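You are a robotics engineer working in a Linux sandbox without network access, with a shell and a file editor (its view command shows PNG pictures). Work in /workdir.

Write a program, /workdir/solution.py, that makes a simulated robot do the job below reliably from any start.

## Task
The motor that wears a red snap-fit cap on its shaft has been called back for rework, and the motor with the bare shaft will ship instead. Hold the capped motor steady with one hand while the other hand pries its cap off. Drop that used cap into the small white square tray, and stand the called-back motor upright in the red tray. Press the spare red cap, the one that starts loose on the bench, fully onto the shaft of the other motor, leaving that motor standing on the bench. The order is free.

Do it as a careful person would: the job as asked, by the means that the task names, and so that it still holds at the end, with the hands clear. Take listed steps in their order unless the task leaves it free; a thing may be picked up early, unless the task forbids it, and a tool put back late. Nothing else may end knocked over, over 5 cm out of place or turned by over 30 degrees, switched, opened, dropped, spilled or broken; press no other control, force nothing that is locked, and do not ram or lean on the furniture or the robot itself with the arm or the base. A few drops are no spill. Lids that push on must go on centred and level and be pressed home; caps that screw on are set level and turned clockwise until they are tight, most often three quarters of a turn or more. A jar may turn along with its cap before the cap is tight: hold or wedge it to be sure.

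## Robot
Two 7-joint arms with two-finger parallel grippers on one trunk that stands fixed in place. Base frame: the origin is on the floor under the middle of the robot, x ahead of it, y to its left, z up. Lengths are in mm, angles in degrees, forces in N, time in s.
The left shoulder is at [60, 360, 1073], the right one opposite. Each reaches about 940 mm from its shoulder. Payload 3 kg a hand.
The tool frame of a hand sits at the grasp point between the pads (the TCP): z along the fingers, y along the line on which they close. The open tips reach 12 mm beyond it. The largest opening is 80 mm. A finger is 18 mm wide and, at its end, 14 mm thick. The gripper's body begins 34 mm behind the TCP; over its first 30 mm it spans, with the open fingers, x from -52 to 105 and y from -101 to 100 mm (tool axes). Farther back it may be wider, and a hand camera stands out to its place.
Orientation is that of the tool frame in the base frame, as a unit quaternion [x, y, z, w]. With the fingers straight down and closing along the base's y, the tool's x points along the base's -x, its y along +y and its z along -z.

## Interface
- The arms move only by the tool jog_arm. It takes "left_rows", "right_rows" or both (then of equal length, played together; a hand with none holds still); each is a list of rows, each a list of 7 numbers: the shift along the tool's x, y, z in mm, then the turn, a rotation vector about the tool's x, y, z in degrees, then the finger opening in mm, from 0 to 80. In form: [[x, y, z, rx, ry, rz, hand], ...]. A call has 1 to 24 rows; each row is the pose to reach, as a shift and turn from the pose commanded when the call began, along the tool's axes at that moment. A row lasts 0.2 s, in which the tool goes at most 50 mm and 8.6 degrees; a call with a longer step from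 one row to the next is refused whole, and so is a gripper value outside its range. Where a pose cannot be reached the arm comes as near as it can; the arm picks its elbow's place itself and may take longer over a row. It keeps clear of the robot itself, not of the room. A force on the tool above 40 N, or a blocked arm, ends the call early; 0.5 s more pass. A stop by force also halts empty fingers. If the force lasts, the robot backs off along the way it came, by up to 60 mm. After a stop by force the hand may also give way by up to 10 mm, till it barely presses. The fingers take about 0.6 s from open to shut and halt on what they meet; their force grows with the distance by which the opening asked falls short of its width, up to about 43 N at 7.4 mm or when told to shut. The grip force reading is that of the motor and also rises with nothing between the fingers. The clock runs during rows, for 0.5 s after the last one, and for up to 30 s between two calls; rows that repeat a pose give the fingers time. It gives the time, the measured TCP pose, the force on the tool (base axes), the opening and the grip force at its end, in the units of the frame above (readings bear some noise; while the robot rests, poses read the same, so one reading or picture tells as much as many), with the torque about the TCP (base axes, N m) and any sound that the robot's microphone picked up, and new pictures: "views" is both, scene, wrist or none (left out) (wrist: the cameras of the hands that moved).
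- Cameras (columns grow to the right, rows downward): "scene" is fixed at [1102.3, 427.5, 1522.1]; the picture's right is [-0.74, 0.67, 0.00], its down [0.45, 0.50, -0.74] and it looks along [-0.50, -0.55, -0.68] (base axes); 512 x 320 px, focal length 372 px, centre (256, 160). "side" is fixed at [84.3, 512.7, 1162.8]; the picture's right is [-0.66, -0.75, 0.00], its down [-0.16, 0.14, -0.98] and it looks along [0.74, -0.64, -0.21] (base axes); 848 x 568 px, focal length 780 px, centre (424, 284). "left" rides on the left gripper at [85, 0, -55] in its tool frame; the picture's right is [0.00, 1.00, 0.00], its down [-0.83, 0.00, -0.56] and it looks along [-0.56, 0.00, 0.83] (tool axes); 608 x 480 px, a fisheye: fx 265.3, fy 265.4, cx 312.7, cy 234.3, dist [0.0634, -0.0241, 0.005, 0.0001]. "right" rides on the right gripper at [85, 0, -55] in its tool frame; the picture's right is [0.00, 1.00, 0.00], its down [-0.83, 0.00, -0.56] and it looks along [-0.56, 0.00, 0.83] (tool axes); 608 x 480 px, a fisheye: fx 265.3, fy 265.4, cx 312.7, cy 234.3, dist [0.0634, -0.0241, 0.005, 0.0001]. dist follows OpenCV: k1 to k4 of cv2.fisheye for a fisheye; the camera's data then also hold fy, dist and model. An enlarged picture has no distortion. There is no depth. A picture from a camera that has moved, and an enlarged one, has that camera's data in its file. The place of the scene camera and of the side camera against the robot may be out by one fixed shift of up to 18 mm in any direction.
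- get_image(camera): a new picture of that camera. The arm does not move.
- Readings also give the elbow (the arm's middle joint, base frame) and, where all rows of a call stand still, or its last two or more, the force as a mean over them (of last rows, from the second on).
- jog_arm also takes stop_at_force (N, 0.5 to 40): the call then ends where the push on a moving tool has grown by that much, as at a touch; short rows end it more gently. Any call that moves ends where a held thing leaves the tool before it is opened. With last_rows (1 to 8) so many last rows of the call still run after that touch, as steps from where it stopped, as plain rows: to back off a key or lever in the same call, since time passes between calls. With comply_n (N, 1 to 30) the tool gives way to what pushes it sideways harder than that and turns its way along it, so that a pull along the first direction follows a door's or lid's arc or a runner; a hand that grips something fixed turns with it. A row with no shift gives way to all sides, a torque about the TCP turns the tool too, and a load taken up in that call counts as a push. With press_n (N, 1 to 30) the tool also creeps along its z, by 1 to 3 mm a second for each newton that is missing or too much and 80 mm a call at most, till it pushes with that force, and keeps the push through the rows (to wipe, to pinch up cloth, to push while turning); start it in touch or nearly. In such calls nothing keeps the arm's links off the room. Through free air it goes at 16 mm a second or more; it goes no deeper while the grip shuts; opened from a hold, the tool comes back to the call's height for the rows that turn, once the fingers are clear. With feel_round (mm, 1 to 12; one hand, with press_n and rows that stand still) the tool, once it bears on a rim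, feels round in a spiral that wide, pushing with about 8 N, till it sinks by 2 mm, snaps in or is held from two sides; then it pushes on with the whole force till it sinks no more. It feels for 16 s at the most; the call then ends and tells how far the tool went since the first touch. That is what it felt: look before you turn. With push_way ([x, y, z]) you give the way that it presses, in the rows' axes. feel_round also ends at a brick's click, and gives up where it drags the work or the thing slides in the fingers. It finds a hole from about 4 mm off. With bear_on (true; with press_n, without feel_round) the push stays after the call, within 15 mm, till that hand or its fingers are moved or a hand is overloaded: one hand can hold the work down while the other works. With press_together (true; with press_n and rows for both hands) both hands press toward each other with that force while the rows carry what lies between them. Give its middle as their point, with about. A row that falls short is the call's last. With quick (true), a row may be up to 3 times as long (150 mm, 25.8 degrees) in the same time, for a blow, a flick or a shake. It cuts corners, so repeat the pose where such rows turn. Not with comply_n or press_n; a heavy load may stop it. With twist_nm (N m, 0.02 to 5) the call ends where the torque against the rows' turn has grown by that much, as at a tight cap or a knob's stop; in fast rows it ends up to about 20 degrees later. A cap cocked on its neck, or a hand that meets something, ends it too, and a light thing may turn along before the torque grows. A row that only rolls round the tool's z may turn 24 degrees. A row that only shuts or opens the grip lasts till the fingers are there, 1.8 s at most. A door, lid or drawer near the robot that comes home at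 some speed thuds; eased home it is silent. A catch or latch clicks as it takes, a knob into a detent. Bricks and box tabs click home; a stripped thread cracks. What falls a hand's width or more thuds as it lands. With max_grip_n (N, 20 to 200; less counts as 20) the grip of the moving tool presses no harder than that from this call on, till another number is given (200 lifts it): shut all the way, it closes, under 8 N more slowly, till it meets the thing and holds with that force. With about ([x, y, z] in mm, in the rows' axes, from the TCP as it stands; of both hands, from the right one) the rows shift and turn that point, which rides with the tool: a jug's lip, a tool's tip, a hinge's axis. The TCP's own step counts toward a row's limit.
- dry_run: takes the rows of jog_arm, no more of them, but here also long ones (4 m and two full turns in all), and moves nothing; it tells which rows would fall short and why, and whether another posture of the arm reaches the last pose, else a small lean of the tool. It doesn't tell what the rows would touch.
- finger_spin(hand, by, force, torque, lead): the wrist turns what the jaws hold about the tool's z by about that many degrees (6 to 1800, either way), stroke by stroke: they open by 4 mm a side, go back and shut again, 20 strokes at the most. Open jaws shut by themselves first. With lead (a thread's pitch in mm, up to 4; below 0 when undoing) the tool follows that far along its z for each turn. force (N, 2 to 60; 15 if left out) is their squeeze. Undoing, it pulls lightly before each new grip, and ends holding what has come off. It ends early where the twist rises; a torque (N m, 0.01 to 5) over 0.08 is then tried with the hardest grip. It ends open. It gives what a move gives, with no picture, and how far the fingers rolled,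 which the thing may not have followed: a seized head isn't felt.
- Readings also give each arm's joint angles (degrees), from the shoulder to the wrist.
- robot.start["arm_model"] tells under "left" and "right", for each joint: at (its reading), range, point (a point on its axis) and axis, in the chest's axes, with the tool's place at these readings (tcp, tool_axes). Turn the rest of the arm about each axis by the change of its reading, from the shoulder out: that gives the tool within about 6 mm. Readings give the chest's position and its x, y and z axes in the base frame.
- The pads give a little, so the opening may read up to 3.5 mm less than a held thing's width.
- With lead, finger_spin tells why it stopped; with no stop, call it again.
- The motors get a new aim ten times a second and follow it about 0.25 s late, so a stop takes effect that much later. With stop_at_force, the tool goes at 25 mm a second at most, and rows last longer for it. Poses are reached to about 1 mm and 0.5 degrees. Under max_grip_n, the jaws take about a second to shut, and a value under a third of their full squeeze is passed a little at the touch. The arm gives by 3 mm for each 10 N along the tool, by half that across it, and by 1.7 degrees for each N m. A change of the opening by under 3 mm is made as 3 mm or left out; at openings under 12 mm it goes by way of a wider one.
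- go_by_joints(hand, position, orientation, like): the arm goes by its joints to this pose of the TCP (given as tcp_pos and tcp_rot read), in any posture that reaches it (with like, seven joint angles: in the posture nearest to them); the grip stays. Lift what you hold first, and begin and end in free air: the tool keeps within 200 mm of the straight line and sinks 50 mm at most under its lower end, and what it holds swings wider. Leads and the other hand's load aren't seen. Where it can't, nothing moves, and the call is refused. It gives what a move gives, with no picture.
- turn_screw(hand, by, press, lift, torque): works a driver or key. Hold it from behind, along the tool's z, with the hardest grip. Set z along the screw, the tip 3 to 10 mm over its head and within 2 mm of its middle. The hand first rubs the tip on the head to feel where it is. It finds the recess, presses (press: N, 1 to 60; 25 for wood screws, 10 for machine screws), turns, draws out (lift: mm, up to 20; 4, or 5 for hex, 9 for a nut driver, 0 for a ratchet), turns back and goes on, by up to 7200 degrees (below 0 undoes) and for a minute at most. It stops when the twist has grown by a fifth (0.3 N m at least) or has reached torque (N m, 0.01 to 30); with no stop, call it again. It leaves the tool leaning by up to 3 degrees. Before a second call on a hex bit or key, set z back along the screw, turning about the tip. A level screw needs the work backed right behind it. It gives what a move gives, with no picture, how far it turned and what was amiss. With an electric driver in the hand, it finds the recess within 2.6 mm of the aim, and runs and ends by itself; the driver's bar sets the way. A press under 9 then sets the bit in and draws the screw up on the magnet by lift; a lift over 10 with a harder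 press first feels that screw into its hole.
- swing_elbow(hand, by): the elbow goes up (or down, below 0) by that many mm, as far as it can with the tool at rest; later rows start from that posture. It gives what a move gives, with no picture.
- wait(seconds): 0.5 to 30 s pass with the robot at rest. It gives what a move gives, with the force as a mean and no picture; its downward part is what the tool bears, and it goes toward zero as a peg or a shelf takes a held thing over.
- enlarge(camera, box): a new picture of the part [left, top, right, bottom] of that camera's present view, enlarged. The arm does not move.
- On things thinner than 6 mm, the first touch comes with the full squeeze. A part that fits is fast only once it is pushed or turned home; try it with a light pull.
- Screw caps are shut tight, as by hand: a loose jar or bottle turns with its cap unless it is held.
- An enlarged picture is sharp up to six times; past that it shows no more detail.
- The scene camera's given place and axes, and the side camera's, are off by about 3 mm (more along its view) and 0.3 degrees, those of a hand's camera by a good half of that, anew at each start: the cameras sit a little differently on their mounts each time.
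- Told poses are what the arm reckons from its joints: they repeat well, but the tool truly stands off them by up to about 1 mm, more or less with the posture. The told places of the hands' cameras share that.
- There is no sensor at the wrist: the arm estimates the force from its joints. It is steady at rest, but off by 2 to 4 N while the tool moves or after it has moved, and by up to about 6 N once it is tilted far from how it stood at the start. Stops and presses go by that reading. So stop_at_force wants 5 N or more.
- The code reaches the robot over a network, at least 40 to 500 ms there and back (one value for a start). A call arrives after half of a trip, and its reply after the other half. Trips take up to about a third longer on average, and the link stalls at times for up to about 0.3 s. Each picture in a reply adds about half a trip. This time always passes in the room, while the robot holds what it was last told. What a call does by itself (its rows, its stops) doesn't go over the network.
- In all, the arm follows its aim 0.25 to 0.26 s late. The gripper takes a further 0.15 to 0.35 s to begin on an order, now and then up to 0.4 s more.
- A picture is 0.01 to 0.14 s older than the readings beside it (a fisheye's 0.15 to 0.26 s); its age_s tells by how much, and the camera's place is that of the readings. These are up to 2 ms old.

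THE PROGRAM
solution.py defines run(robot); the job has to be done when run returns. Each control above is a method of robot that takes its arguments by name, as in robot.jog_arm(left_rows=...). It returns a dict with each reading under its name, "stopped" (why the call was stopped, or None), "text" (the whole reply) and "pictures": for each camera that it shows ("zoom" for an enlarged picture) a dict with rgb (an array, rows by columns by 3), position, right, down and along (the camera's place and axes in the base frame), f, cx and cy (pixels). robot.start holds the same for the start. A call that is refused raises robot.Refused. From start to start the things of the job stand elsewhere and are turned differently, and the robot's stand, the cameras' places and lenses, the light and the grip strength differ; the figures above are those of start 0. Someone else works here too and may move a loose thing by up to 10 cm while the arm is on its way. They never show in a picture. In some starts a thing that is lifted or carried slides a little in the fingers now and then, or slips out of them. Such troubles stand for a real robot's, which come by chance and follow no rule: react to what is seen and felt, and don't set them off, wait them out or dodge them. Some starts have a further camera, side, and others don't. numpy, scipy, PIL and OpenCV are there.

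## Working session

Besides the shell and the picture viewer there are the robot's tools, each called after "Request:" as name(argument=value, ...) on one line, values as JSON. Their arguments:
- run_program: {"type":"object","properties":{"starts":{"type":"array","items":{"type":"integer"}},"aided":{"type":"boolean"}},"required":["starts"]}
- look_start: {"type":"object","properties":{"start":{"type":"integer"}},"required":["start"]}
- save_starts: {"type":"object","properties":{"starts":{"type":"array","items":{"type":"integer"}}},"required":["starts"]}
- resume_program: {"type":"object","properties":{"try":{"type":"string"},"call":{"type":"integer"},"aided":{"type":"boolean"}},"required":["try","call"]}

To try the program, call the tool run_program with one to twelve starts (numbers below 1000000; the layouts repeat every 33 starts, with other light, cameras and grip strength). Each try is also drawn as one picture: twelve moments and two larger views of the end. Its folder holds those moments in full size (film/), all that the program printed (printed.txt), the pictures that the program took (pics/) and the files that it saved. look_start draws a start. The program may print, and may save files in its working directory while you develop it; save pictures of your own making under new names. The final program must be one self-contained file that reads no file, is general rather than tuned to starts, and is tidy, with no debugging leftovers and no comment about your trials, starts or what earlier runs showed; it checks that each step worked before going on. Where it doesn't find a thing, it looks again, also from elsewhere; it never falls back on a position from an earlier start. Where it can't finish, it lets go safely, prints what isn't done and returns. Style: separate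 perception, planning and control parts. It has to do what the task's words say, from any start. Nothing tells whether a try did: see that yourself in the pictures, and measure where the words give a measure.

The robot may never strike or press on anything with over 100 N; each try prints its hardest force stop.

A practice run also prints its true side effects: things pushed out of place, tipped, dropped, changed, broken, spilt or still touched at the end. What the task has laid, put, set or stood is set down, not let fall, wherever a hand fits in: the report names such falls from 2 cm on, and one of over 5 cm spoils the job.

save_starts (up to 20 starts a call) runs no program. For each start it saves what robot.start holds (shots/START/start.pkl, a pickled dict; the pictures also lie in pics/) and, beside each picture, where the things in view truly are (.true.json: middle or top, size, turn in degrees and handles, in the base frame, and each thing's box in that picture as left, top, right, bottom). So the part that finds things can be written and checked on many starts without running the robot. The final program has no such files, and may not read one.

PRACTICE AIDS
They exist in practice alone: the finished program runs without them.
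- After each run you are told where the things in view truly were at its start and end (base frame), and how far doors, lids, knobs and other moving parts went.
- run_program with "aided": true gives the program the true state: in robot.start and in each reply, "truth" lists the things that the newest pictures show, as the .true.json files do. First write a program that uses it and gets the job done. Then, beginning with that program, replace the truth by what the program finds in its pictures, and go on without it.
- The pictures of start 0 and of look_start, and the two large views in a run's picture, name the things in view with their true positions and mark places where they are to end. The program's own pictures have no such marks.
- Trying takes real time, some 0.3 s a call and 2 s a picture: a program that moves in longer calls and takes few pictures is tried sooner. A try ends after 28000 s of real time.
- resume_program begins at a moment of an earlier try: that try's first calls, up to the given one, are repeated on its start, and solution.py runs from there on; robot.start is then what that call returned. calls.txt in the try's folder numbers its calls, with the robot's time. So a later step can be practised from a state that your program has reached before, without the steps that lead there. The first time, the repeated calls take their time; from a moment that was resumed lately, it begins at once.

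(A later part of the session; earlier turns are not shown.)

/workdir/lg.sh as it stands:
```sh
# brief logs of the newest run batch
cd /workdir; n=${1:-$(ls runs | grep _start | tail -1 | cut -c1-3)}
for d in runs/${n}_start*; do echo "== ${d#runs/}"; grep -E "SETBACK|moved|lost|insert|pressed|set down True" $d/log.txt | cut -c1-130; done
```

View /workdir/runs/018_start132/film.png

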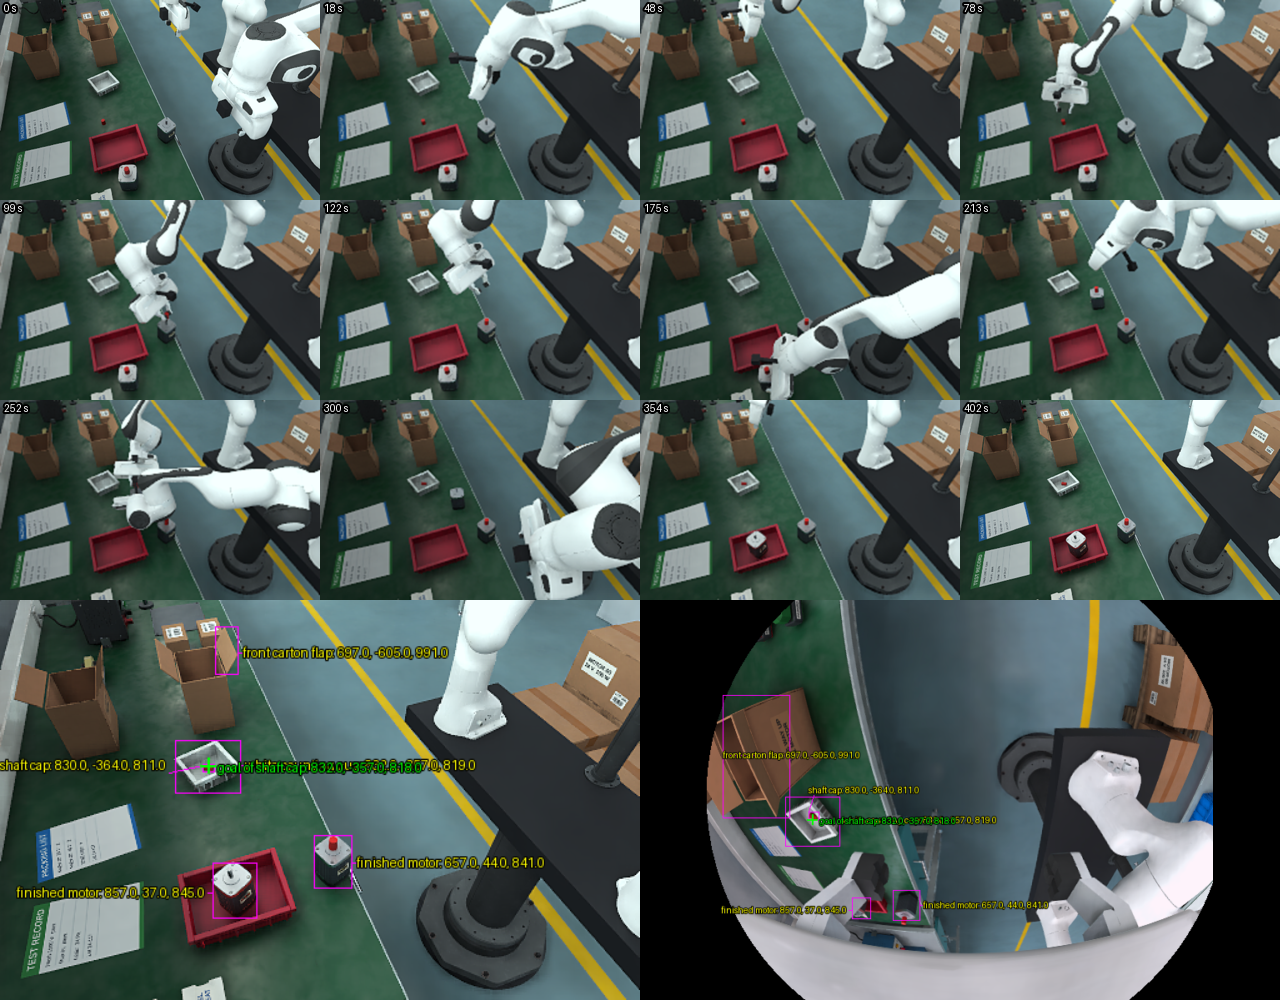

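Request:
run_program(starts=[138,139,140,141,142,143])

```text
start 138: the program ran to its end; ended at 296 s after 131 calls; force stops 0; side effects: none; picture: runs/019_start138/film.png
truly, at the start (base frame, mm): finished motor middle [735.0, 130.0, 849.0], turned -16.0 degrees; shaft cap middle [735.0, 129.0, 911.0], turned -16.0 degrees; white counting cup middle [788.0, -396.0, 827.0], turned 96.0 degrees; red rework tray top [847.0, -62.0, 811.0], turned -83.0 degrees; finished motor middle [631.0, -154.0, 849.0], turned -121.0 degrees; motor shaft middle [630.0, -153.0, 906.0], turned to -0.0 degrees (shut 0.0, open 360.0); blow-off box blow button middle [863.0, 397.0, 861.0], slid to -0.0 (shut 0.0, open 4.0); red rework tray middle [847.0, -62.0, 829.0], turned -83.0 degrees; desiccant sachet middle [946.0, 97.0, 811.0]; blow-off box power switch middle [866.0, 480.0, 861.0], turned to 0.0 degrees (shut 0.0, open 90.0); front carton flap middle [623.0, -702.0, 995.0], turned to 135.3 degrees (shut 0.0, open 150.0)
truly, at the end (base frame, mm): finished motor middle [846.0, -62.0, 853.0], turned -8.0 degrees; shaft cap middle [785.0, -406.0, 818.0], turned -112.0 degrees; white counting cup middle [788.0, -396.0, 827.0], turned 96.0 degrees; finished motor middle [631.0, -154.0, 849.0], turned -121.0 degrees; front carton flap middle [623.0, -702.0, 995.0], turned to 135.3 degrees (shut 0.0, open 150.0); shipping carton middle [704.0, -711.0, 889.0], turned -96.0 degrees
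truly, parts that move: motor shaft turns from 0 (shut) to 360 (open) degrees: -0 at the start, -0 to -0 on the way, 0 at the end; blow-off box blow button slides from 0 (shut) to 4 (open) mm: -0 at the start, -0 to -0 on the way, -0 at the end; blow-off box power switch turns from 0 (shut) to 90 (open) degrees: 0 at the start, 0 to 0 on the way, 0 at the end; front carton flap turns from 0 (shut) to 150 (open) degrees: 135.3 at the start, 135.3 to 135.3 on the way, 135.3 at the end; packing bench left drawer slides from 0 (shut) to 340 (open) mm: 0 at the start, 0 to 0 on the way, 0 at the end; blow-off box guard lid turns from 0 (shut) to 100 (open) degrees: -0 at the start, -0 to -0 on the way, -0 at the end; front carton flap turns from 0 (shut) to 150 (open) degrees: 135.3 at the start, 135.3 to 135.3 on the way, 135.3 at the end; back carton flap turns from 0 (shut) to 150 (open) degrees: 135.3 at the start, 135.3 to 135.3 on the way, 135.3 at the end
The job is done.

start 139: the program ran to its end; ended at 384 s after 155 calls; force stops 0; side effects: none; picture: runs/019_start139/film.png
truly, at the start (base frame, mm): finished motor middle [724.0, 188.0, 846.0], turned -54.0 degrees; shaft cap middle [723.0, 187.0, 908.0], turned -54.0 degrees; white counting cup middle [815.0, -135.0, 824.0], turned -63.0 degrees; red rework tray top [893.0, 163.0, 808.0], turned -174.0 degrees; finished motor middle [774.0, 19.0, 846.0], turned 99.0 degrees; front carton flap middle [751.0, -516.0, 989.0], turned to 143.7 degrees (shut 0.0, open 150.0); motor shaft middle [775.0, 19.0, 903.0], turned to -0.0 degrees (shut 0.0, open 360.0)
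truly, at the end (base frame, mm): finished motor middle [894.0, 164.0, 850.0], turned -69.0 degrees; shaft cap middle [815.0, -135.0, 820.0], turned -76.0 degrees; white counting cup middle [815.0, -135.0, 824.0], turned -63.0 degrees; finished motor middle [668.0, 49.0, 846.0], turned 117.0 degrees; front carton flap middle [751.0, -516.0, 989.0], turned to 143.7 degrees (shut 0.0, open 150.0)
truly, parts that move: front carton flap turns from 0 (shut) to 150 (open) degrees: 143.7 at the start, 143.7 to 143.7 on the way, 143.7 at the end; motor shaft turns from 0 (shut) to 360 (open) degrees: -0 at the start, -0 to -0 on the way, 0 at the end; back carton flap turns from 0 (shut) to 150 (open) degrees: 126.8 at the start, 126.8 to 126.8 on the way, 126.8 at the end; packing bench left drawer slides from 0 (shut) to 340 (open) mm: 49.1 at the start, 49.1 to 49.1 on the way, 49.1 at the end; blow-off box blow button slides from 0 (shut) to 4 (open) mm: -0 at the start, -0 to -0 on the way, -0 at the end; blow-off box power switch turns from 0 (shut) to 90 (open) degrees: 0 at the start, 0 to 0 on the way, 0 at the end; front carton flap turns from 0 (shut) to 150 (open) degrees: 143.7 at the start, 143.7 to 143.7 on the way, 143.7 at the end; front carton flap turns from 0 (shut) to 150 (open) degrees: 122.8 at the start, 122.8 to 122.8 on the way, 122.8 at the end
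The job is done.

start 140: the program ran to its end; ended at 358 s after 145 calls; force stops 0; side effects: none; picture: runs/019_start140/film.png
truly, at the start (base frame, mm): finished motor middle [589.0, 261.0, 846.0], turned 46.0 degrees; shaft cap middle [590.0, 260.0, 908.0], turned 46.0 degrees; white counting cup middle [643.0, -416.0, 824.0], turned 86.0 degrees; red rework tray top [867.0, 61.0, 808.0], turned -180.0 degrees; finished motor middle [605.0, -223.0, 846.0], turned -45.0 degrees; motor shaft middle [604.0, -224.0, 904.0], turned to 0.0 degrees (shut 0.0, open 360.0); front carton flap middle [658.0, -601.0, 991.0], turned to 140.5 degrees (shut 0.0, open 150.0)
truly, at the end (base frame, mm): finished motor middle [866.0, 61.0, 850.0], turned -90.0 degrees; shaft cap middle [651.0, -430.0, 816.0], turned 38.0 degrees; white counting cup middle [643.0, -416.0, 824.0], turned 86.0 degrees; finished motor middle [605.0, -223.0, 846.0], turned -45.0 degrees; front carton flap middle [658.0, -601.0, 991.0], turned to 140.5 degrees (shut 0.0, open 150.0)
truly, parts that move: motor shaft turns from 0 (shut) to 360 (open) degrees: 0 at the start, 0 to 0 on the way, -0 at the end; front carton flap turns from 0 (shut) to 150 (open) degrees: 140.5 at the start, 140.5 to 140.5 on the way, 140.5 at the end; back carton flap turns from 0 (shut) to 150 (open) degrees: 147.5 at the start, 147.5 to 147.5 on the way, 147.5 at the end; blow-off box blow button slides from 0 (shut) to 4 (open) mm: -0 at the start, -0 to -0 on the way, -0 at the end; blow-off box power switch turns from 0 (shut) to 90 (open) degrees: 0 at the start, 0 to 0 on the way, 0 at the end; blow-off box guard lid turns from 0 (shut) to 100 (open) degrees: -0 at the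 start, -0 to -0 on the way, -0 at the end; back carton flap turns from 0 (shut) to 150 (open) degrees: 147.5 at the start, 147.5 to 147.5 on the way, 147.5 at the end; front carton flap turns from 0 (shut) to 150 (open) degrees: 140.5 at the start, 140.5 to 140.5 on the way, 140.5 at the end
The job is done.

start 141: the program ran to its end; ended at 389 s after 157 calls; force stops 0; side effects: none; picture: runs/019_start141/film.png
truly, at the start (base frame, mm): finished motor middle [844.0, 207.0, 833.0], turned 15.0 degrees; shaft cap middle [844.0, 206.0, 895.0], turned 15.0 degrees; white counting cup middle [881.0, -404.0, 811.0], turned -123.0 degrees; red rework tray top [909.0, 61.0, 795.0], turned 1.0 degrees; finished motor middle [727.0, -50.0, 833.0], turned 29.0 degrees; motor shaft middle [728.0, -51.0, 890.0], turned to -0.0 degrees (shut 0.0, open 360.0); front carton flap middle [675.0, -602.0, 982.0], turned to 128.4 degrees (shut 0.0, open 150.0); red rework tray middle [909.0, 61.0, 813.0], turned 1.0 degrees; back carton flap middle [835.0, -616.0, 979.0], turned to 135.3 degrees (shut 0.0, open 150.0); desiccant sachet middle [971.0, 206.0, 795.0]; shipping carton middle [754.0, -609.0, 873.0], turned -95.0 degrees
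truly, at the end (base frame, mm): finished motor middle [860.0, 39.0, 837.0], turned 91.0 degrees; shaft cap middle [873.0, -372.0, 802.0], turned 2.0 degrees; white counting cup middle [881.0, -404.0, 811.0], turned -123.0 degrees; red rework tray top [909.0, 61.0, 795.0], turned 1.0 degrees; finished motor middle [727.0, -50.0, 833.0], turned 29.0 degrees; front carton flap middle [675.0, -602.0, 982.0], turned to 128.4 degrees (shut 0.0, open 150.0)
truly, parts that move: motor shaft turns from 0 (shut) to 360 (open) degrees: -0 at the start, -0 to -0 on the way, 0 at the end; front carton flap turns from 0 (shut) to 150 (open) degrees: 128.4 at the start, 128.4 to 128.4 on the way, 128.4 at the end; back carton flap turns from 0 (shut) to 150 (open) degrees: 135.3 at the start, 135.3 to 135.3 on the way, 135.3 at the end; blow-off box blow button slides from 0 (shut) to 4 (open) mm: -0 at the start, -0 to -0 on the way, -0 at the end; packing bench left drawer slides from 0 (shut) to 340 (open) mm: 63.5 at the start, 63.5 to 63.5 on the way, 63.5 at the end; blow-off box power switch turns from 0 (shut) to 90 (open) degrees: 0 at the start, 0 to 0 on the way, 0 at the end; front carton flap turns from 0 (shut) to 150 (open) degrees: 128.4 at the start, 128.4 to 128.4 on the way, 128.4 at the end; back carton flap turns from 0 (shut) to 150 (open) degrees: 135.3 at the start, 135.3 to 135.3 on the way, 135.3 at the end
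The job is done.

start 142: the program ran to its end; ended at 327 s after 131 calls; force stops 0; side effects: none; picture: runs/019_start142/film.png
truly, at the start (base frame, mm): finished motor middle [710.0, 21.0, 836.0], turned -116.0 degrees; shaft cap middle [709.0, 22.0, 898.0], turned -116.0 degrees; white counting cup middle [830.0, -353.0, 814.0], turned -142.0 degrees; red rework tray top [891.0, -31.0, 798.0], turned 174.0 degrees; finished motor middle [638.0, -68.0, 836.0], turned -26.0 degrees; motor shaft middle [637.0, -69.0, 893.0], turned to 0.0 degrees (shut 0.0, open 360.0)
truly, at the end (base frame, mm): finished motor middle [869.0, -27.0, 840.0], turned -66.0 degrees; shaft cap middle [835.0, -349.0, 810.0], turned -130.0 degrees; white counting cup middle [830.0, -353.0, 814.0], turned -142.0 degrees; red rework tray top [891.0, -31.0, 798.0], turned 174.0 degrees; finished motor middle [638.0, -69.0, 836.0], turned -27.0 degrees; front carton flap middle [615.0, -666.0, 985.0], turned to 128.4 degrees (shut 0.0, open 150.0); shipping carton middle [694.0, -674.0, 876.0], turned -96.0 degrees; back carton flap middle [776.0, -683.0, 981.0], turned to 138.4 degrees (shut 0.0, open 150.0)
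truly, parts that move: motor shaft turns from 0 (shut) to 360 (open) degrees: 0 at the start, 0 to 0 on the way, -0 at the end; front carton flap turns from 0 (shut) to 150 (open) degrees: 128.4 at the start, 128.4 to 145.9 on the way, 128.4 at the end; back carton flap turns from 0 (shut) to 150 (open) degrees: 138.4 at the start, 138.4 to 138.4 on the way, 138.4 at the end; blow-off box blow button slides from 0 (shut) to 4 (open) mm: -0 at the start, -0 to -0 on the way, -0 at the end; blow-off box power switch turns from 0 (shut) to 90 (open) degrees: 0 at the start, 0 to 0 on the way, 0 at the end; blow-off box guard lid turns from 0 (shut) to 100 (open) degrees: -0 at the start, -0 to -0 on the way, -0 at the end; front carton flap turns from 0 (shut) to 150 (open) degrees: 128.4 at the start, 128.4 to 128.4 on the way, 128.4 at the end; front carton flap turns from 0 (shut) to 150 (open) degrees: 145.9 at the start, 145.9 to 145.9 on the way, 145.9 at the end
The job is done.

start 143: the program ran to its end; ended at 314 s after 129 calls; force stops 0; side effects: none; picture: runs/019_start143/film.png
truly, at the start (base frame, mm): finished motor middle [697.0, 31.0, 836.0], turned -22.0 degrees; shaft cap middle [697.0, 30.0, 898.0], turned -22.0 degrees; white counting cup middle [735.0, -344.0, 814.0], turned 47.0 degrees; red rework tray top [866.0, -5.0, 798.0], turned 89.0 degrees; finished motor middle [552.0, -303.0, 836.0], turned -161.0 degrees; motor shaft middle [551.0, -302.0, 894.0], turned to 0.0 degrees (shut 0.0, open 360.0); front carton flap middle [578.0, -645.0, 979.0], turned to 146.2 degrees (shut 0.0, open 150.0); shipping carton middle [663.0, -654.0, 877.0], turned -96.0 degrees; back carton flap middle [742.0, -663.0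, 985.0], turned to 130.2 degrees (shut 0.0, open 150.0)
truly, at the end (base frame, mm): finished motor middle [865.0, -5.0, 840.0], turned -1.0 degrees; shaft cap middle [731.0, -346.0, 806.0], turned 97.0 degrees; white counting cup middle [735.0, -344.0, 814.0], turned 47.0 degrees; red rework tray top [866.0, -5.0, 798.0], turned 89.0 degrees; finished motor middle [551.0, -303.0, 836.0], turned -161.0 degrees; front carton flap middle [578.0, -645.0, 979.0], turned to 146.2 degrees (shut 0.0, open 150.0); back carton flap middle [742.0, -663.0, 985.0], turned to 130.2 degrees (shut 0.0, open 150.0); shipping carton middle [663.0, -654.0, 877.0], turned -96.0 degrees; shaft cap middle [551.0, -302.0, 898.0], turned 142.0 degrees; motor shaft middle [551.0, -302.0, 894.0], turned to -0.0 degrees (shut 0.0, open 360.0)
truly, parts that move: motor shaft turns from 0 (shut) to 360 (open) degrees: 0 at the start, 0 to 0 on the way, -0 at the end; front carton flap turns from 0 (shut) to 150 (open) degrees: 146.2 at the start, 146.2 to 146.2 on the way, 146.2 at the end; back carton flap turns from 0 (shut) to 150 (open) degrees: 130.2 at the start, 130.2 to 130.2 on the way, 130.2 at the end; blow-off box blow button slides from 0 (shut) to 4 (open) mm: -0 at the start, -0 to -0 on the way, -0 at the end; front carton flap turns from 0 (shut) to 150 (open) degrees: 146.2 at the start, 146.2 to 146.2 on the way, 146.2 at the end; back carton flap turns from 0 (shut) to 150 (open) degrees: 130.2 at the start, 130.2 to 130.2 on the way, 130.2 at the end; front carton flap turns from 0 (shut) to 150 (open) degrees: 119.4 at the start, 119.4 to 119.4 on the way, 119.4 at the end; back carton flap turns from 0 (shut) to 150 (open) degrees: 142.8 at the start, 142.8 to 142.8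 on the way, 142.8 at the end
The job is done.
```

```bash
cd /workdir && sh lg.sh 019
```

```text
== 019_start138
12 t106 insert [0. 0.] False [ 0.2 -0.3  2.3] [-0.2  0.5  6.5]
13 t112 pressed [-0.  -0.2  1.3] [3.3 2.2 2.1] snap
33 t251 set down True [0.1 0.3 1.4] [-0.6  1.5 -5.7]
== 019_start139
16 t188 moved rework [-22.  90.   0.]
25 t229 set down True [-0.  -0.1  2.8] [ 2.6  1.2 -6.8]
32 t272 set down True [ 0.6 -0.2  0.4] [-1.2  0.3 -7.3]
43 t322 insert [0. 0.] False [0.4 0.3 2.3] [-1.2 -1.9  2.7]
44 t332 pressed [1.7 0.3 0.5] [-1.8 -1.7 -1.1] snap
== 019_start140
12 t114 insert [0. 0.] True [ 0.1 -0.1 21.7] [-1.1 -1.3  1.3]
13 t117 insert [0.7 0. ] True [-0.3 -0.1 21.8] [-0.7 -0.6  1.5]
14 t120 insert [0.4 0.6] True [ 0.  -0.7 21.6] [-1.4 -1.1  2.1]
15 t126 insert [-0.3  0.6] False [-0.2  0.2  2.2] [-4.  -3.4  6.7]
16 t133 pressed [-0.7 -0.3  1. ] [-0.3 -1.1  0.3] snap
36 t305 set down True [-0.7 -0.2  2.1] [-1.  -1.3 -4.2]
== 019_start141
12 t105 insert [0. 0.] False [0.4 0.6 2.1] [-0.4 -1.8  5. ]
13 t114 pressed [0.1 0.5 0.8] [ 1.4 -1.1  1. ] snap
23 t207 set down True [-1.   0.8  1.9] [-1.9  3.4 -7.9]
43 t342 set down True [-0.7 -0.2  2.4] [-1.2 -0.2 -6. ]
== 019_start142
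12 t102 insert [0. 0.] False [0.1 0.1 2.3] [-0.1  1.6  7.1]
13 t109 pressed [-0.2 -0.   1.2] [2.1 2.3 3.2] snap
33 t275 set down True [0.4 0.5 1.1] [ 1.9  0.2 -4.2]
== 019_start143
12 t113 insert [0. 0.] True [0.1 0.4 2.2] [-0.5  0.3  2.4]
13 t120 pressed [-0.2  0.2  1.1] [0.8 1.7 2.7] snap
33 t263 set down True [-0.2  0.   2.4] [-0.2  0.  -2.7]
```

```bash
cd /workdir && cut -c1-190 runs/019_start139/log.txt | grep -v glance
```

```text
1 t54 survey z803.6 n8 tray[893 163 824] shipping[776  18 846] rework*[724 187 845] cup[ 816 -135  823] spare[873 -10 816]
2 t54 step pry l [715. 200. 872.] az-54 lean67A h67 c2.4 / r [724. 184. 913.] az96 lean60A h17 c1.7
5 t87 grasp rework [-1.2  0.1  0.9]
8 t107 grasp rework [-2.   0.  -0.1]
9 t120 pulled 15.3 pop [-4.8  0.8  0.6] [-1.5 -2.  -5.6]
12 t145 in hand [-0.1 -0.1  1.5] [-0.  -0.5 -0. ] e0.93
13 t156 set down False [0.2 0.2 0.4] [-3.5 -0.7  1.1]
14 t172 step rework->tray l [714. 181. 873.] az36 lean38A h67 c1.2
16 t188 moved rework [-22.  90.   0.]
18 t192 step rework->tray l [692. 271. 873.] az40 lean38A h67 c1.0
21 t200 grasp rework [-0.3 -0.1  0.6]
24 t223 in hand [-0.4 -0.7  0.5] [ 0.2  0.6 -0.1] e0.98
25 t229 set down True [-0.  -0.1  2.8] [ 2.6  1.2 -6.8]
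26 t234 step shipping->None l [767.  16. 873.] az9 lean30A h67 c1.1
29 t250 grasp shipping [-0.8  0.9  0.7]
31 t266 in hand [-0.1  0.1 -0.6] [ 0.  -0.2 -0. ] e0.93
32 t272 set down True [ 0.6 -0.2  0.4] [-1.2  0.3 -7.3]
33 t276 step spare->shipping r [871. -11. 827.] az20 lean30A h21 c6.7
36 t292 grasp spare [0.1 0.2 0. ]
39 t312 in hand [-0.2 -0.1 -0.5] [ 0.   0.2 -0. ] e0.94
41 t315 in hand [0.6 0.  0.3] [ 0.  -0.2  0. ] e0.95
42 t315 aim
43 t322 insert [0. 0.] False [0.4 0.3 2.3] [-1.2 -1.9  2.7]
44 t332 pressed [1.7 0.3 0.5] [-1.8 -1.7 -1.1] snap
45 t337 step
46 t368 survey z803.6 n6 tray[893 163 825] shipping*[671  49 845] rework[895 163 850] cup[ 816 -135  822] used[ 817 -135  819]
47 t368 step
```

Request:
run_program(starts=[144,145,146,147,148,150])

```text
start 144: the program ran to its end; ended at 400 s after 186 calls; force stops 0; side effects: none; picture: runs/020_start144/film.png
truly, at the start (base frame, mm): finished motor middle [726.0, 297.0, 838.0], turned -19.0 degrees; shaft cap middle [726.0, 296.0, 900.0], turned -19.0 degrees; white counting cup middle [833.0, -223.0, 816.0], turned -135.0 degrees; red rework tray top [839.0, 143.0, 800.0], turned -173.0 degrees; finished motor middle [594.0, -12.0, 838.0], turned -142.0 degrees; motor shaft middle [594.0, -11.0, 896.0], turned to -0.0 degrees (shut 0.0, open 360.0); blow-off box blow button middle [691.0, 588.0, 850.0], slid to -0.0 (shut 0.0, open 4.0); desiccant sachet middle [839.0, 314.0, 800.0]; red rework tray middle [839.0, 143.0, 818.0], turned -173.0 degrees; blow-off box power switch middle [675.0, 669.0, 850.0], turned to 0.0 degrees (shut 0.0, open 90.0); shaft cap middle [820.0, -30.0, 808.0], turned 97.0 degrees
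truly, at the end (base frame, mm): finished motor middle [841.0, 143.0, 842.0], turned -68.0 degrees; shaft cap middle [822.0, -216.0, 808.0], turned -164.0 degrees; white counting cup middle [833.0, -223.0, 816.0], turned -135.0 degrees; red rework tray top [839.0, 143.0, 800.0], turned -173.0 degrees; finished motor middle [594.0, -12.0, 838.0], turned -142.0 degrees; front carton flap middle [711.0, -536.0, 988.0], turned to 124.0 degrees (shut 0.0, open 150.0); blow-off box power switch middle [675.0, 669.0, 850.0], turned to 0.0 degrees (shut 0.0, open 90.0); blow-off box guard lid middle [628.0, 864.0, 930.0], turned to -0.0 degrees (shut 0.0, open 100.0); blow-off box blow button middle [691.0, 588.0, 850.0], slid to -0.0 (shut 0.0, open 4.0)
truly, parts that move: motor shaft turns from 0 (shut) to 360 (open) degrees: -0 at the start, -0 to -0 on the way, 0 at the end; blow-off box blow button slides from 0 (shut) to 4 (open) mm: -0 at the start, -0 to -0 on the way, -0 at the end; blow-off box power switch turns from 0 (shut) to 90 (open) degrees: 0 at the start, 0 to 0 on the way, 0 at the end; front carton flap turns from 0 (shut) to 150 (open) degrees: 124 at the start, 124 to 124 on the way, 124 at the end; back carton flap turns from 0 (shut) to 150 (open) degrees: 144.1 at the start, 144.1 to 144.1 on the way, 144.1 at the end; packing bench left drawer slides from 0 (shut) to 340 (open) mm: 0 at the start, 0 to 0 on the way, 0 at the end; blow-off box guard lid turns from 0 (shut) to 100 (open) degrees: -0 at the start, -0 to -0 on the way, -0 at the end; front carton flap turns from 0 (shut) to 150 (open) degrees: 124 at the start, 124 to 124 on the way, 124 at the end
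Setback: stopped in row 13 (left hand): the held thing left the tool; the commanded pose is now the measured one
The job is done.

start 145: the program ran to its end; ended at 291 s after 129 calls; force stops 0; side effects: none; picture: runs/020_start145/film.png
truly, at the start (base frame, mm): finished motor middle [695.0, 198.0, 842.0], turned 180.0 degrees; shaft cap middle [695.0, 199.0, 904.0], turned 180.0 degrees; white counting cup middle [804.0, -241.0, 820.0], turned -29.0 degrees; red rework tray top [862.0, 150.0, 804.0], turned -175.0 degrees; finished motor middle [643.0, -60.0, 842.0], turned 130.0 degrees; motor shaft middle [643.0, -59.0, 900.0], turned to 0.0 degrees (shut 0.0, open 360.0); front carton flap middle [709.0, -524.0, 993.0], turned to 122.8 degrees (shut 0.0, open 150.0); red rework tray middle [862.0, 150.0, 823.0], turned -175.0 degrees; desiccant sachet middle [868.0, 321.0, 805.0]
truly, at the end (base frame, mm): finished motor middle [839.0, 145.0, 846.0], turned 139.0 degrees; shaft cap middle [812.0, -240.0, 812.0], turned -170.0 degrees; white counting cup middle [804.0, -241.0, 820.0], turned -29.0 degrees; red rework tray top [862.0, 150.0, 804.0], turned -175.0 degrees; finished motor middle [642.0, -60.0, 842.0], turned 130.0 degrees; front carton flap middle [709.0, -524.0, 993.0], turned to 122.8 degrees (shut 0.0, open 150.0)
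truly, parts that move: motor shaft turns from 0 (shut) to 360 (open) degrees: 0 at the start, -0.1 to 0 on the way, -0 at the end; front carton flap turns from 0 (shut) to 150 (open) degrees: 122.8 at the start, 122.8 to 122.8 on the way, 122.8 at the end; back carton flap turns from 0 (shut) to 150 (open) degrees: 119.4 at the start, 119.4 to 119.4 on the way, 119.4 at the end; packing bench left drawer slides from 0 (shut) to 340 (open) mm: 0 at the start, 0 to 0 on the way, 0 at the end; blow-off box blow button slides from 0 (shut) to 4 (open) mm: -0 at the start, -0 to -0 on the way, -0 at the end; blow-off box power switch turns from 0 (shut) to 90 (open) degrees: 0 at the start, 0 to 0 on the way, 0 at the end; front carton flap turns from 0 (shut) to 150 (open) degrees: 122.8 at the start, 122.8 to 122.8 on the way, 122.8 at the end; front carton flap turns from 0 (shut) to 150 (open) degrees: 129.7 at the start, 129.7 to 129.7 on the way, 129.7 at the end
The job is done.

start 146: the program ran to its end; ended at 474 s after 209 calls; force stops 0; side effects: none; picture: runs/020_start146/film.png
truly, at the start (base frame, mm): finished motor middle [783.0, 321.0, 852.0], turned 102.0 degrees; shaft cap middle [784.0, 322.0, 914.0], turned 102.0 degrees; white counting cup middle [877.0, -319.0, 830.0], turned -57.0 degrees; red rework tray top [875.0, 176.0, 814.0], turned 95.0 degrees; finished motor middle [740.0, -32.0, 852.0], turned -22.0 degrees; motor shaft middle [739.0, -33.0, 910.0], turned to -0.0 degrees (shut 0.0, open 360.0); shaft cap middle [876.0, -6.0, 822.0], turned 93.0 degrees; front carton flap middle [734.0, -506.0, 999.0], turned to 135.3 degrees (shut 0.0, open 150.0); back carton flap middle [900.0, -496.0, 995.0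], turned to 144.1 degrees (shut 0.0, open 150.0); shipping carton middle [816.0, -501.0, 892.0], turned -87.0 degrees; red rework tray middle [875.0, 176.0, 832.0], turned 95.0 degrees
truly, at the end (base frame, mm): finished motor middle [874.0, 174.0, 856.0], turned 95.0 degrees; shaft cap middle [880.0, -334.0, 822.0], turned 177.0 degrees; white counting cup middle [877.0, -319.0, 830.0], turned -57.0 degrees; red rework tray top [875.0, 176.0, 814.0], turned 95.0 degrees; finished motor middle [740.0, -32.0, 852.0], turned -22.0 degrees; front carton flap middle [734.0, -506.0, 999.0], turned to 135.3 degrees (shut 0.0, open 150.0)
truly, parts that move: motor shaft turns from 0 (shut) to 360 (open) degrees: -0 at the start, -0.4 to -0 on the way, 0 at the end; front carton flap turns from 0 (shut) to 150 (open) degrees: 135.3 at the start, 135.3 to 135.3 on the way, 135.3 at the end; back carton flap turns from 0 (shut) to 150 (open) degrees: 144.1 at the start, 144.1 to 144.1 on the way, 144.1 at the end; packing bench left drawer slides from 0 (shut) to 340 (open) mm: 29.2 at the start, 29.2 to 29.2 on the way, 29.2 at the end; blow-off box blow button slides from 0 (shut) to 4 (open) mm: -0 at the start, -0 to -0 on the way, -0 at the end; front carton flap turns from 0 (shut) to 150 (open) degrees: 135.3 at the start, 135.3 to 135.3 on the way, 135.3 at the end; front carton flap turns from 0 (shut) to 150 (open) degrees: 142.7 at the start, 142.7 to 142.7 on the way, 142.7 at the end; back carton flap turns from 0 (shut) to 150 (open) degrees: 144.1 at the start, 144.1 to 144.1 on the way, 144.1 at the end
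Setback: stopped in row 13 (left hand): the held thing left the tool; the commanded pose is now the measured one
Setback: stopped in row 8 (left hand): the held thing left the tool; the commanded pose is now the measured one
The job is done.

start 147: the program ran to its end; ended at 321 s after 143 calls; force stops 0; side effects: none; picture: runs/020_start147/film.png
truly, at the start (base frame, mm): finished motor middle [712.0, 261.0, 852.0], turned 76.0 degrees; shaft cap middle [713.0, 261.0, 914.0], turned 76.0 degrees; white counting cup middle [906.0, -300.0, 830.0], turned -103.0 degrees; red rework tray top [843.0, 96.0, 814.0], turned -63.0 degrees; finished motor middle [678.0, -108.0, 852.0], turned -116.0 degrees; motor shaft middle [677.0, -108.0, 910.0], turned to -0.0 degrees (shut 0.0, open 360.0); front carton flap middle [718.0, -554.0, 1004.0], turned to 119.3 degrees (shut 0.0, open 150.0); shaft cap middle [860.0, -56.0, 822.0], turned 93.0 degrees; red rework tray middle [843.0, 96.0, 832.0], turned -63.0 degrees
truly, at the end (base frame, mm): finished motor middle [842.0, 96.0, 856.0], turned 27.0 degrees; shaft cap middle [919.0, -311.0, 822.0], turned 33.0 degrees; white counting cup middle [906.0, -300.0, 830.0], turned -103.0 degrees; red rework tray top [843.0, 96.0, 814.0], turned -63.0 degrees; finished motor middle [678.0, -108.0, 852.0], turned -115.0 degrees; front carton flap middle [718.0, -554.0, 1004.0], turned to 119.3 degrees (shut 0.0, open 150.0)
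truly, parts that move: motor shaft turns from 0 (shut) to 360 (open) degrees: -0 at the start, -0.2 to -0 on the way, -0.2 at the end; front carton flap turns from 0 (shut) to 150 (open) degrees: 119.3 at the start, 119.3 to 119.3 on the way, 119.3 at the end; back carton flap turns from 0 (shut) to 150 (open) degrees: 148 at the start, 148 to 148 on the way, 148 at the end; packing bench left drawer slides from 0 (shut) to 340 (open) mm: 0 at the start, 0 to 0 on the way, 0 at the end; front carton flap turns from 0 (shut) to 150 (open) degrees: 119.3 at the start, 119.3 to 119.3 on the way, 119.3 at the end; front carton flap turns from 0 (shut) to 150 (open) degrees: 119.1 at the start, 119.1 to 119.1 on the way, 119.1 at the end; motor shaft turns from 0 (shut) to 360 (open) degrees: -0 at the start, -0.2 to -0 on the way, -0.2 at the end; motor shaft turns from 0 (shut) to 360 (open) degrees: 0 at the start, 0 to 0 on the way, 0 at the end
The job is done.

start 148: the program ran to its end; ended at 312 s after 140 calls; force stops 0; side effects: none; picture: runs/020_start148/film.png
truly, at the start (base frame, mm): finished motor middle [562.0, 415.0, 850.0], turned -156.0 degrees; shaft cap middle [562.0, 416.0, 912.0], turned -156.0 degrees; white counting cup middle [577.0, 75.0, 828.0], turned -77.0 degrees; red rework tray top [828.0, 410.0, 812.0], turned 176.0 degrees; finished motor middle [783.0, 121.0, 850.0], turned -159.0 degrees; front carton flap middle [572.0, -233.0, 1002.0], turned to 120.1 degrees (shut 0.0, open 150.0); shipping carton middle [648.0, -238.0, 891.0], turned -94.0 degrees; back carton flap middle [726.0, -244.0, 1000.0], turned to 126.4 degrees (shut 0.0, open 150.0); packing bench left drawer middle [636.0, 364.0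, 698.0], slid to 65.1 (shut 0.0, open 340.0); red rework tray middle [828.0, 410.0, 831.0], turned 176.0 degrees; shaft cap middle [775.0, 243.0, 821.0], turned 86.0 degrees
truly, at the end (base frame, mm): finished motor middle [827.0, 407.0, 854.0], turned 86.0 degrees; shaft cap middle [579.0, 77.0, 820.0], turned -123.0 degrees; white counting cup middle [577.0, 75.0, 828.0], turned -77.0 degrees; red rework tray top [828.0, 410.0, 812.0], turned 176.0 degrees; finished motor middle [783.0, 121.0, 850.0], turned -159.0 degrees; motor carton middle [537.0, -631.0, 846.0], turned -94.0 degrees; passed stamp middle [550.0, -472.0, 845.0], turned -94.0 degrees; motor carton middle [657.0, -640.0, 846.0], turned -94.0 degrees; fragile stamp middle [639.0, -479.0, 845.0], turned -94.0 degrees; front carton flap middle [572.0, -233.0, 1002.0], turned to 120.1 degrees (shut 0.0, open 150.0)
truly, parts that move: front carton flap turns from 0 (shut) to 150 (open) degrees: 120.1 at the start, 120.1 to 145.9 on the way, 120.1 at the end; back carton flap turns from 0 (shut) to 150 (open) degrees: 126.4 at the start, 126.4 to 126.4 on the way, 126.4 at the end; packing bench left drawer slides from 0 (shut) to 340 (open) mm: 65.1 at the start, 65.1 to 65.1 on the way, 65.1 at the end; front carton flap turns from 0 (shut) to 150 (open) degrees: 120.1 at the start, 120.1 to 120.1 on the way, 120.1 at the end; front carton flap turns from 0 (shut) to 150 (open) degrees: 145.9 at the start, 145.9 to 145.9 on the way, 145.9 at the end; motor shaft turns from 0 (shut) to 360 (open) degrees: 0 at the start, -0.6 to 0 on the way, 0 at the end; back carton flap turns from 0 (shut) to 150 (open) degrees: 126.4 at the start, 126.4 to 126.4 on the way, 126.4 at the end; back carton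 flap turns from 0 (shut) to 150 (open) degrees: 121.5 at the start, 121.5 to 121.5 on the way, 121.5 at the end
The job is done.

start 150: the program ran to its end; ended at 337 s after 144 calls; force stops 0; side effects: none; picture: runs/020_start150/film.png
truly, at the start (base frame, mm): finished motor middle [556.0, -407.0, 850.0], turned 154.0 degrees; shaft cap middle [557.0, -406.0, 912.0], turned 154.0 degrees; white counting cup middle [397.0, -921.0, 828.0], turned 43.0 degrees; red rework tray top [701.0, -535.0, 812.0], turned 140.0 degrees; finished motor middle [400.0, -527.0, 850.0], turned -88.0 degrees; motor shaft middle [399.0, -527.0, 908.0], turned to -0.0 degrees (shut 0.0, open 360.0); shaft cap middle [562.0, -640.0, 820.0], turned 50.0 degrees; red rework tray middle [701.0, -535.0, 830.0], turned 140.0 degrees; packing bench left drawer middle [545.0, -485.0, 697.0], slid to 29.1 (shut 0.0, open 340.0)
truly, at the end (base frame, mm): finished motor middle [701.0, -535.0, 854.0], turned 141.0 degrees; shaft cap middle [396.0, -928.0, 820.0], turned -48.0 degrees; white counting cup middle [397.0, -921.0, 828.0], turned 43.0 degrees; red rework tray top [701.0, -535.0, 812.0], turned 140.0 degrees; finished motor middle [400.0, -527.0, 850.0], turned -88.0 degrees; shaft cap middle [399.0, -527.0, 912.0], turned 93.0 degrees; motor shaft middle [399.0, -527.0, 908.0], turned to 0.0 degrees (shut 0.0, open 360.0); motor shaft middle [702.0, -534.0, 912.0], turned to -0.1 degrees (shut 0.0, open 360.0); front carton flap middle [122.0, -913.0, 1001.0], turned to 121.0 degrees (shut 0.0, open 150.0)
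truly, parts that move: motor shaft turns from 0 (shut) to 360 (open) degrees: -0 at the start, -0 to -0 on the way, 0 at the end; packing bench left drawer slides from 0 (shut) to 340 (open) mm: 29.1 at the start, 29.1 to 29.1 on the way, 29.1 at the end; front carton flap turns from 0 (shut) to 150 (open) degrees: 121 at the start, 121 to 121 on the way, 121 at the end; front carton flap turns from 0 (shut) to 150 (open) degrees: 121 at the start, 121 to 121 on the way, 121 at the end; back carton flap turns from 0 (shut) to 150 (open) degrees: 135.3 at the start, 135.3 to 135.3 on the way, 135.3 at the end; front carton flap turns from 0 (shut) to 150 (open) degrees: 143.1 at the start, 143.1 to 143.1 on the way, 143.1 at the end; back carton flap turns from 0 (shut) to 150 (open) degrees: 135.3 at the start, 135.3 to 135.3 on the way, 135.3 at the end; back carton flap turns from 0 (shut) to 150 (open) degrees: 141.8 at the start, 141.8 to 141.8 on the way, 141.8 at the end
The job is done.
```

```bash
cd /workdir && sh lg.sh 020
```

```text
== 020_start144
12 t102 insert [0. 0.] False [0.3 0.7 2. ] [-1.7 -2.   7.1]
13 t108 pressed [-0.   0.8  1.3] [-0.5 -1.1  2.7] snap
21 t166 set down True [ 0.4 -0.   1.1] [ 2.8  0.3 -6.4]
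38 t275 SETBACK stopped in row 13 (left hand): the held thing left the tool; the commanded pose is now the measured one
47 t362 set down True [-0.5  0.1  1.6] [ 0.6  0.2 -6.9]
== 020_start145
12 t107 insert [0. 0.] False [-0.   0.6  1.8] [0.  2.1 1.3]
13 t114 pressed [-0.7  0.9  0.7] [ 4.3  3.7 -1.2] snap
33 t245 set down True [ 0.4 -1.1  4.1] [ 0.2  0.9 -5.4]
== 020_start146
12 t98 insert [0. 0.] False [ 0.5 -0.2  1.8] [-1.3  1.2  4.5]
13 t109 pressed [ 1.  -0.1  0.6] [-2.7  1.6  0.6] snap
18 t158 SETBACK stopped in row 13 (left hand): the held thing left the tool; the commanded pose is now the measured one
34 t314 moved rework [-51. -61.  -1.]
40 t340 SETBACK stopped in row 8 (left hand): the held thing left the tool; the commanded pose is now the measured one
49 t429 set down True [-0.1 -0.3  5.1] [-3.  -0.2 -7.5]
== 020_start147
12 t101 insert [0. 0.] True [ 0.1 -0.5 22.1] [ 1.4  1.  -0.9]
13 t107 insert [0.7 0. ] True [-0.3  0.7  2.7] [ 0.9  1.1 -0.1]
14 t114 pressed [-0.5  0.9  1.4] [ 1.4  2.1 -0.6] snap
29 t229 moved rework [-79.  20.  -1.]
32 t239 moved rework [-14.   6.  -0.]
41 t275 set down True [0.1 0.  0.9] [-0.2  4.6 -5.8]
== 020_start148
12 t101 insert [0. 0.] False [ 0.3 -0.3  1.4] [-0.1  0.4  3.3]
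13 t108 pressed [-0.4 -0.4 -0.2] [0.5 0.7 1.6] snap
33 t229 set down True [ 0.2 -0.3  1.7] [ 0.4 -0.2 -6.6]
== 020_start150
12 t99 insert [0. 0.] False [ 0.1 -0.3  2.6] [-0.4  2.6  3.1]
13 t104 pressed [-0.6 -0.4  1.1] [ 0.5  0.9 -1.4] snap
21 t152 set down True [0.2 0.5 1.2] [-1.4  0.5 -9.1]
41 t298 set down True [ 0.5 -0.   1.6] [-1.   0.9 -7.2]
```

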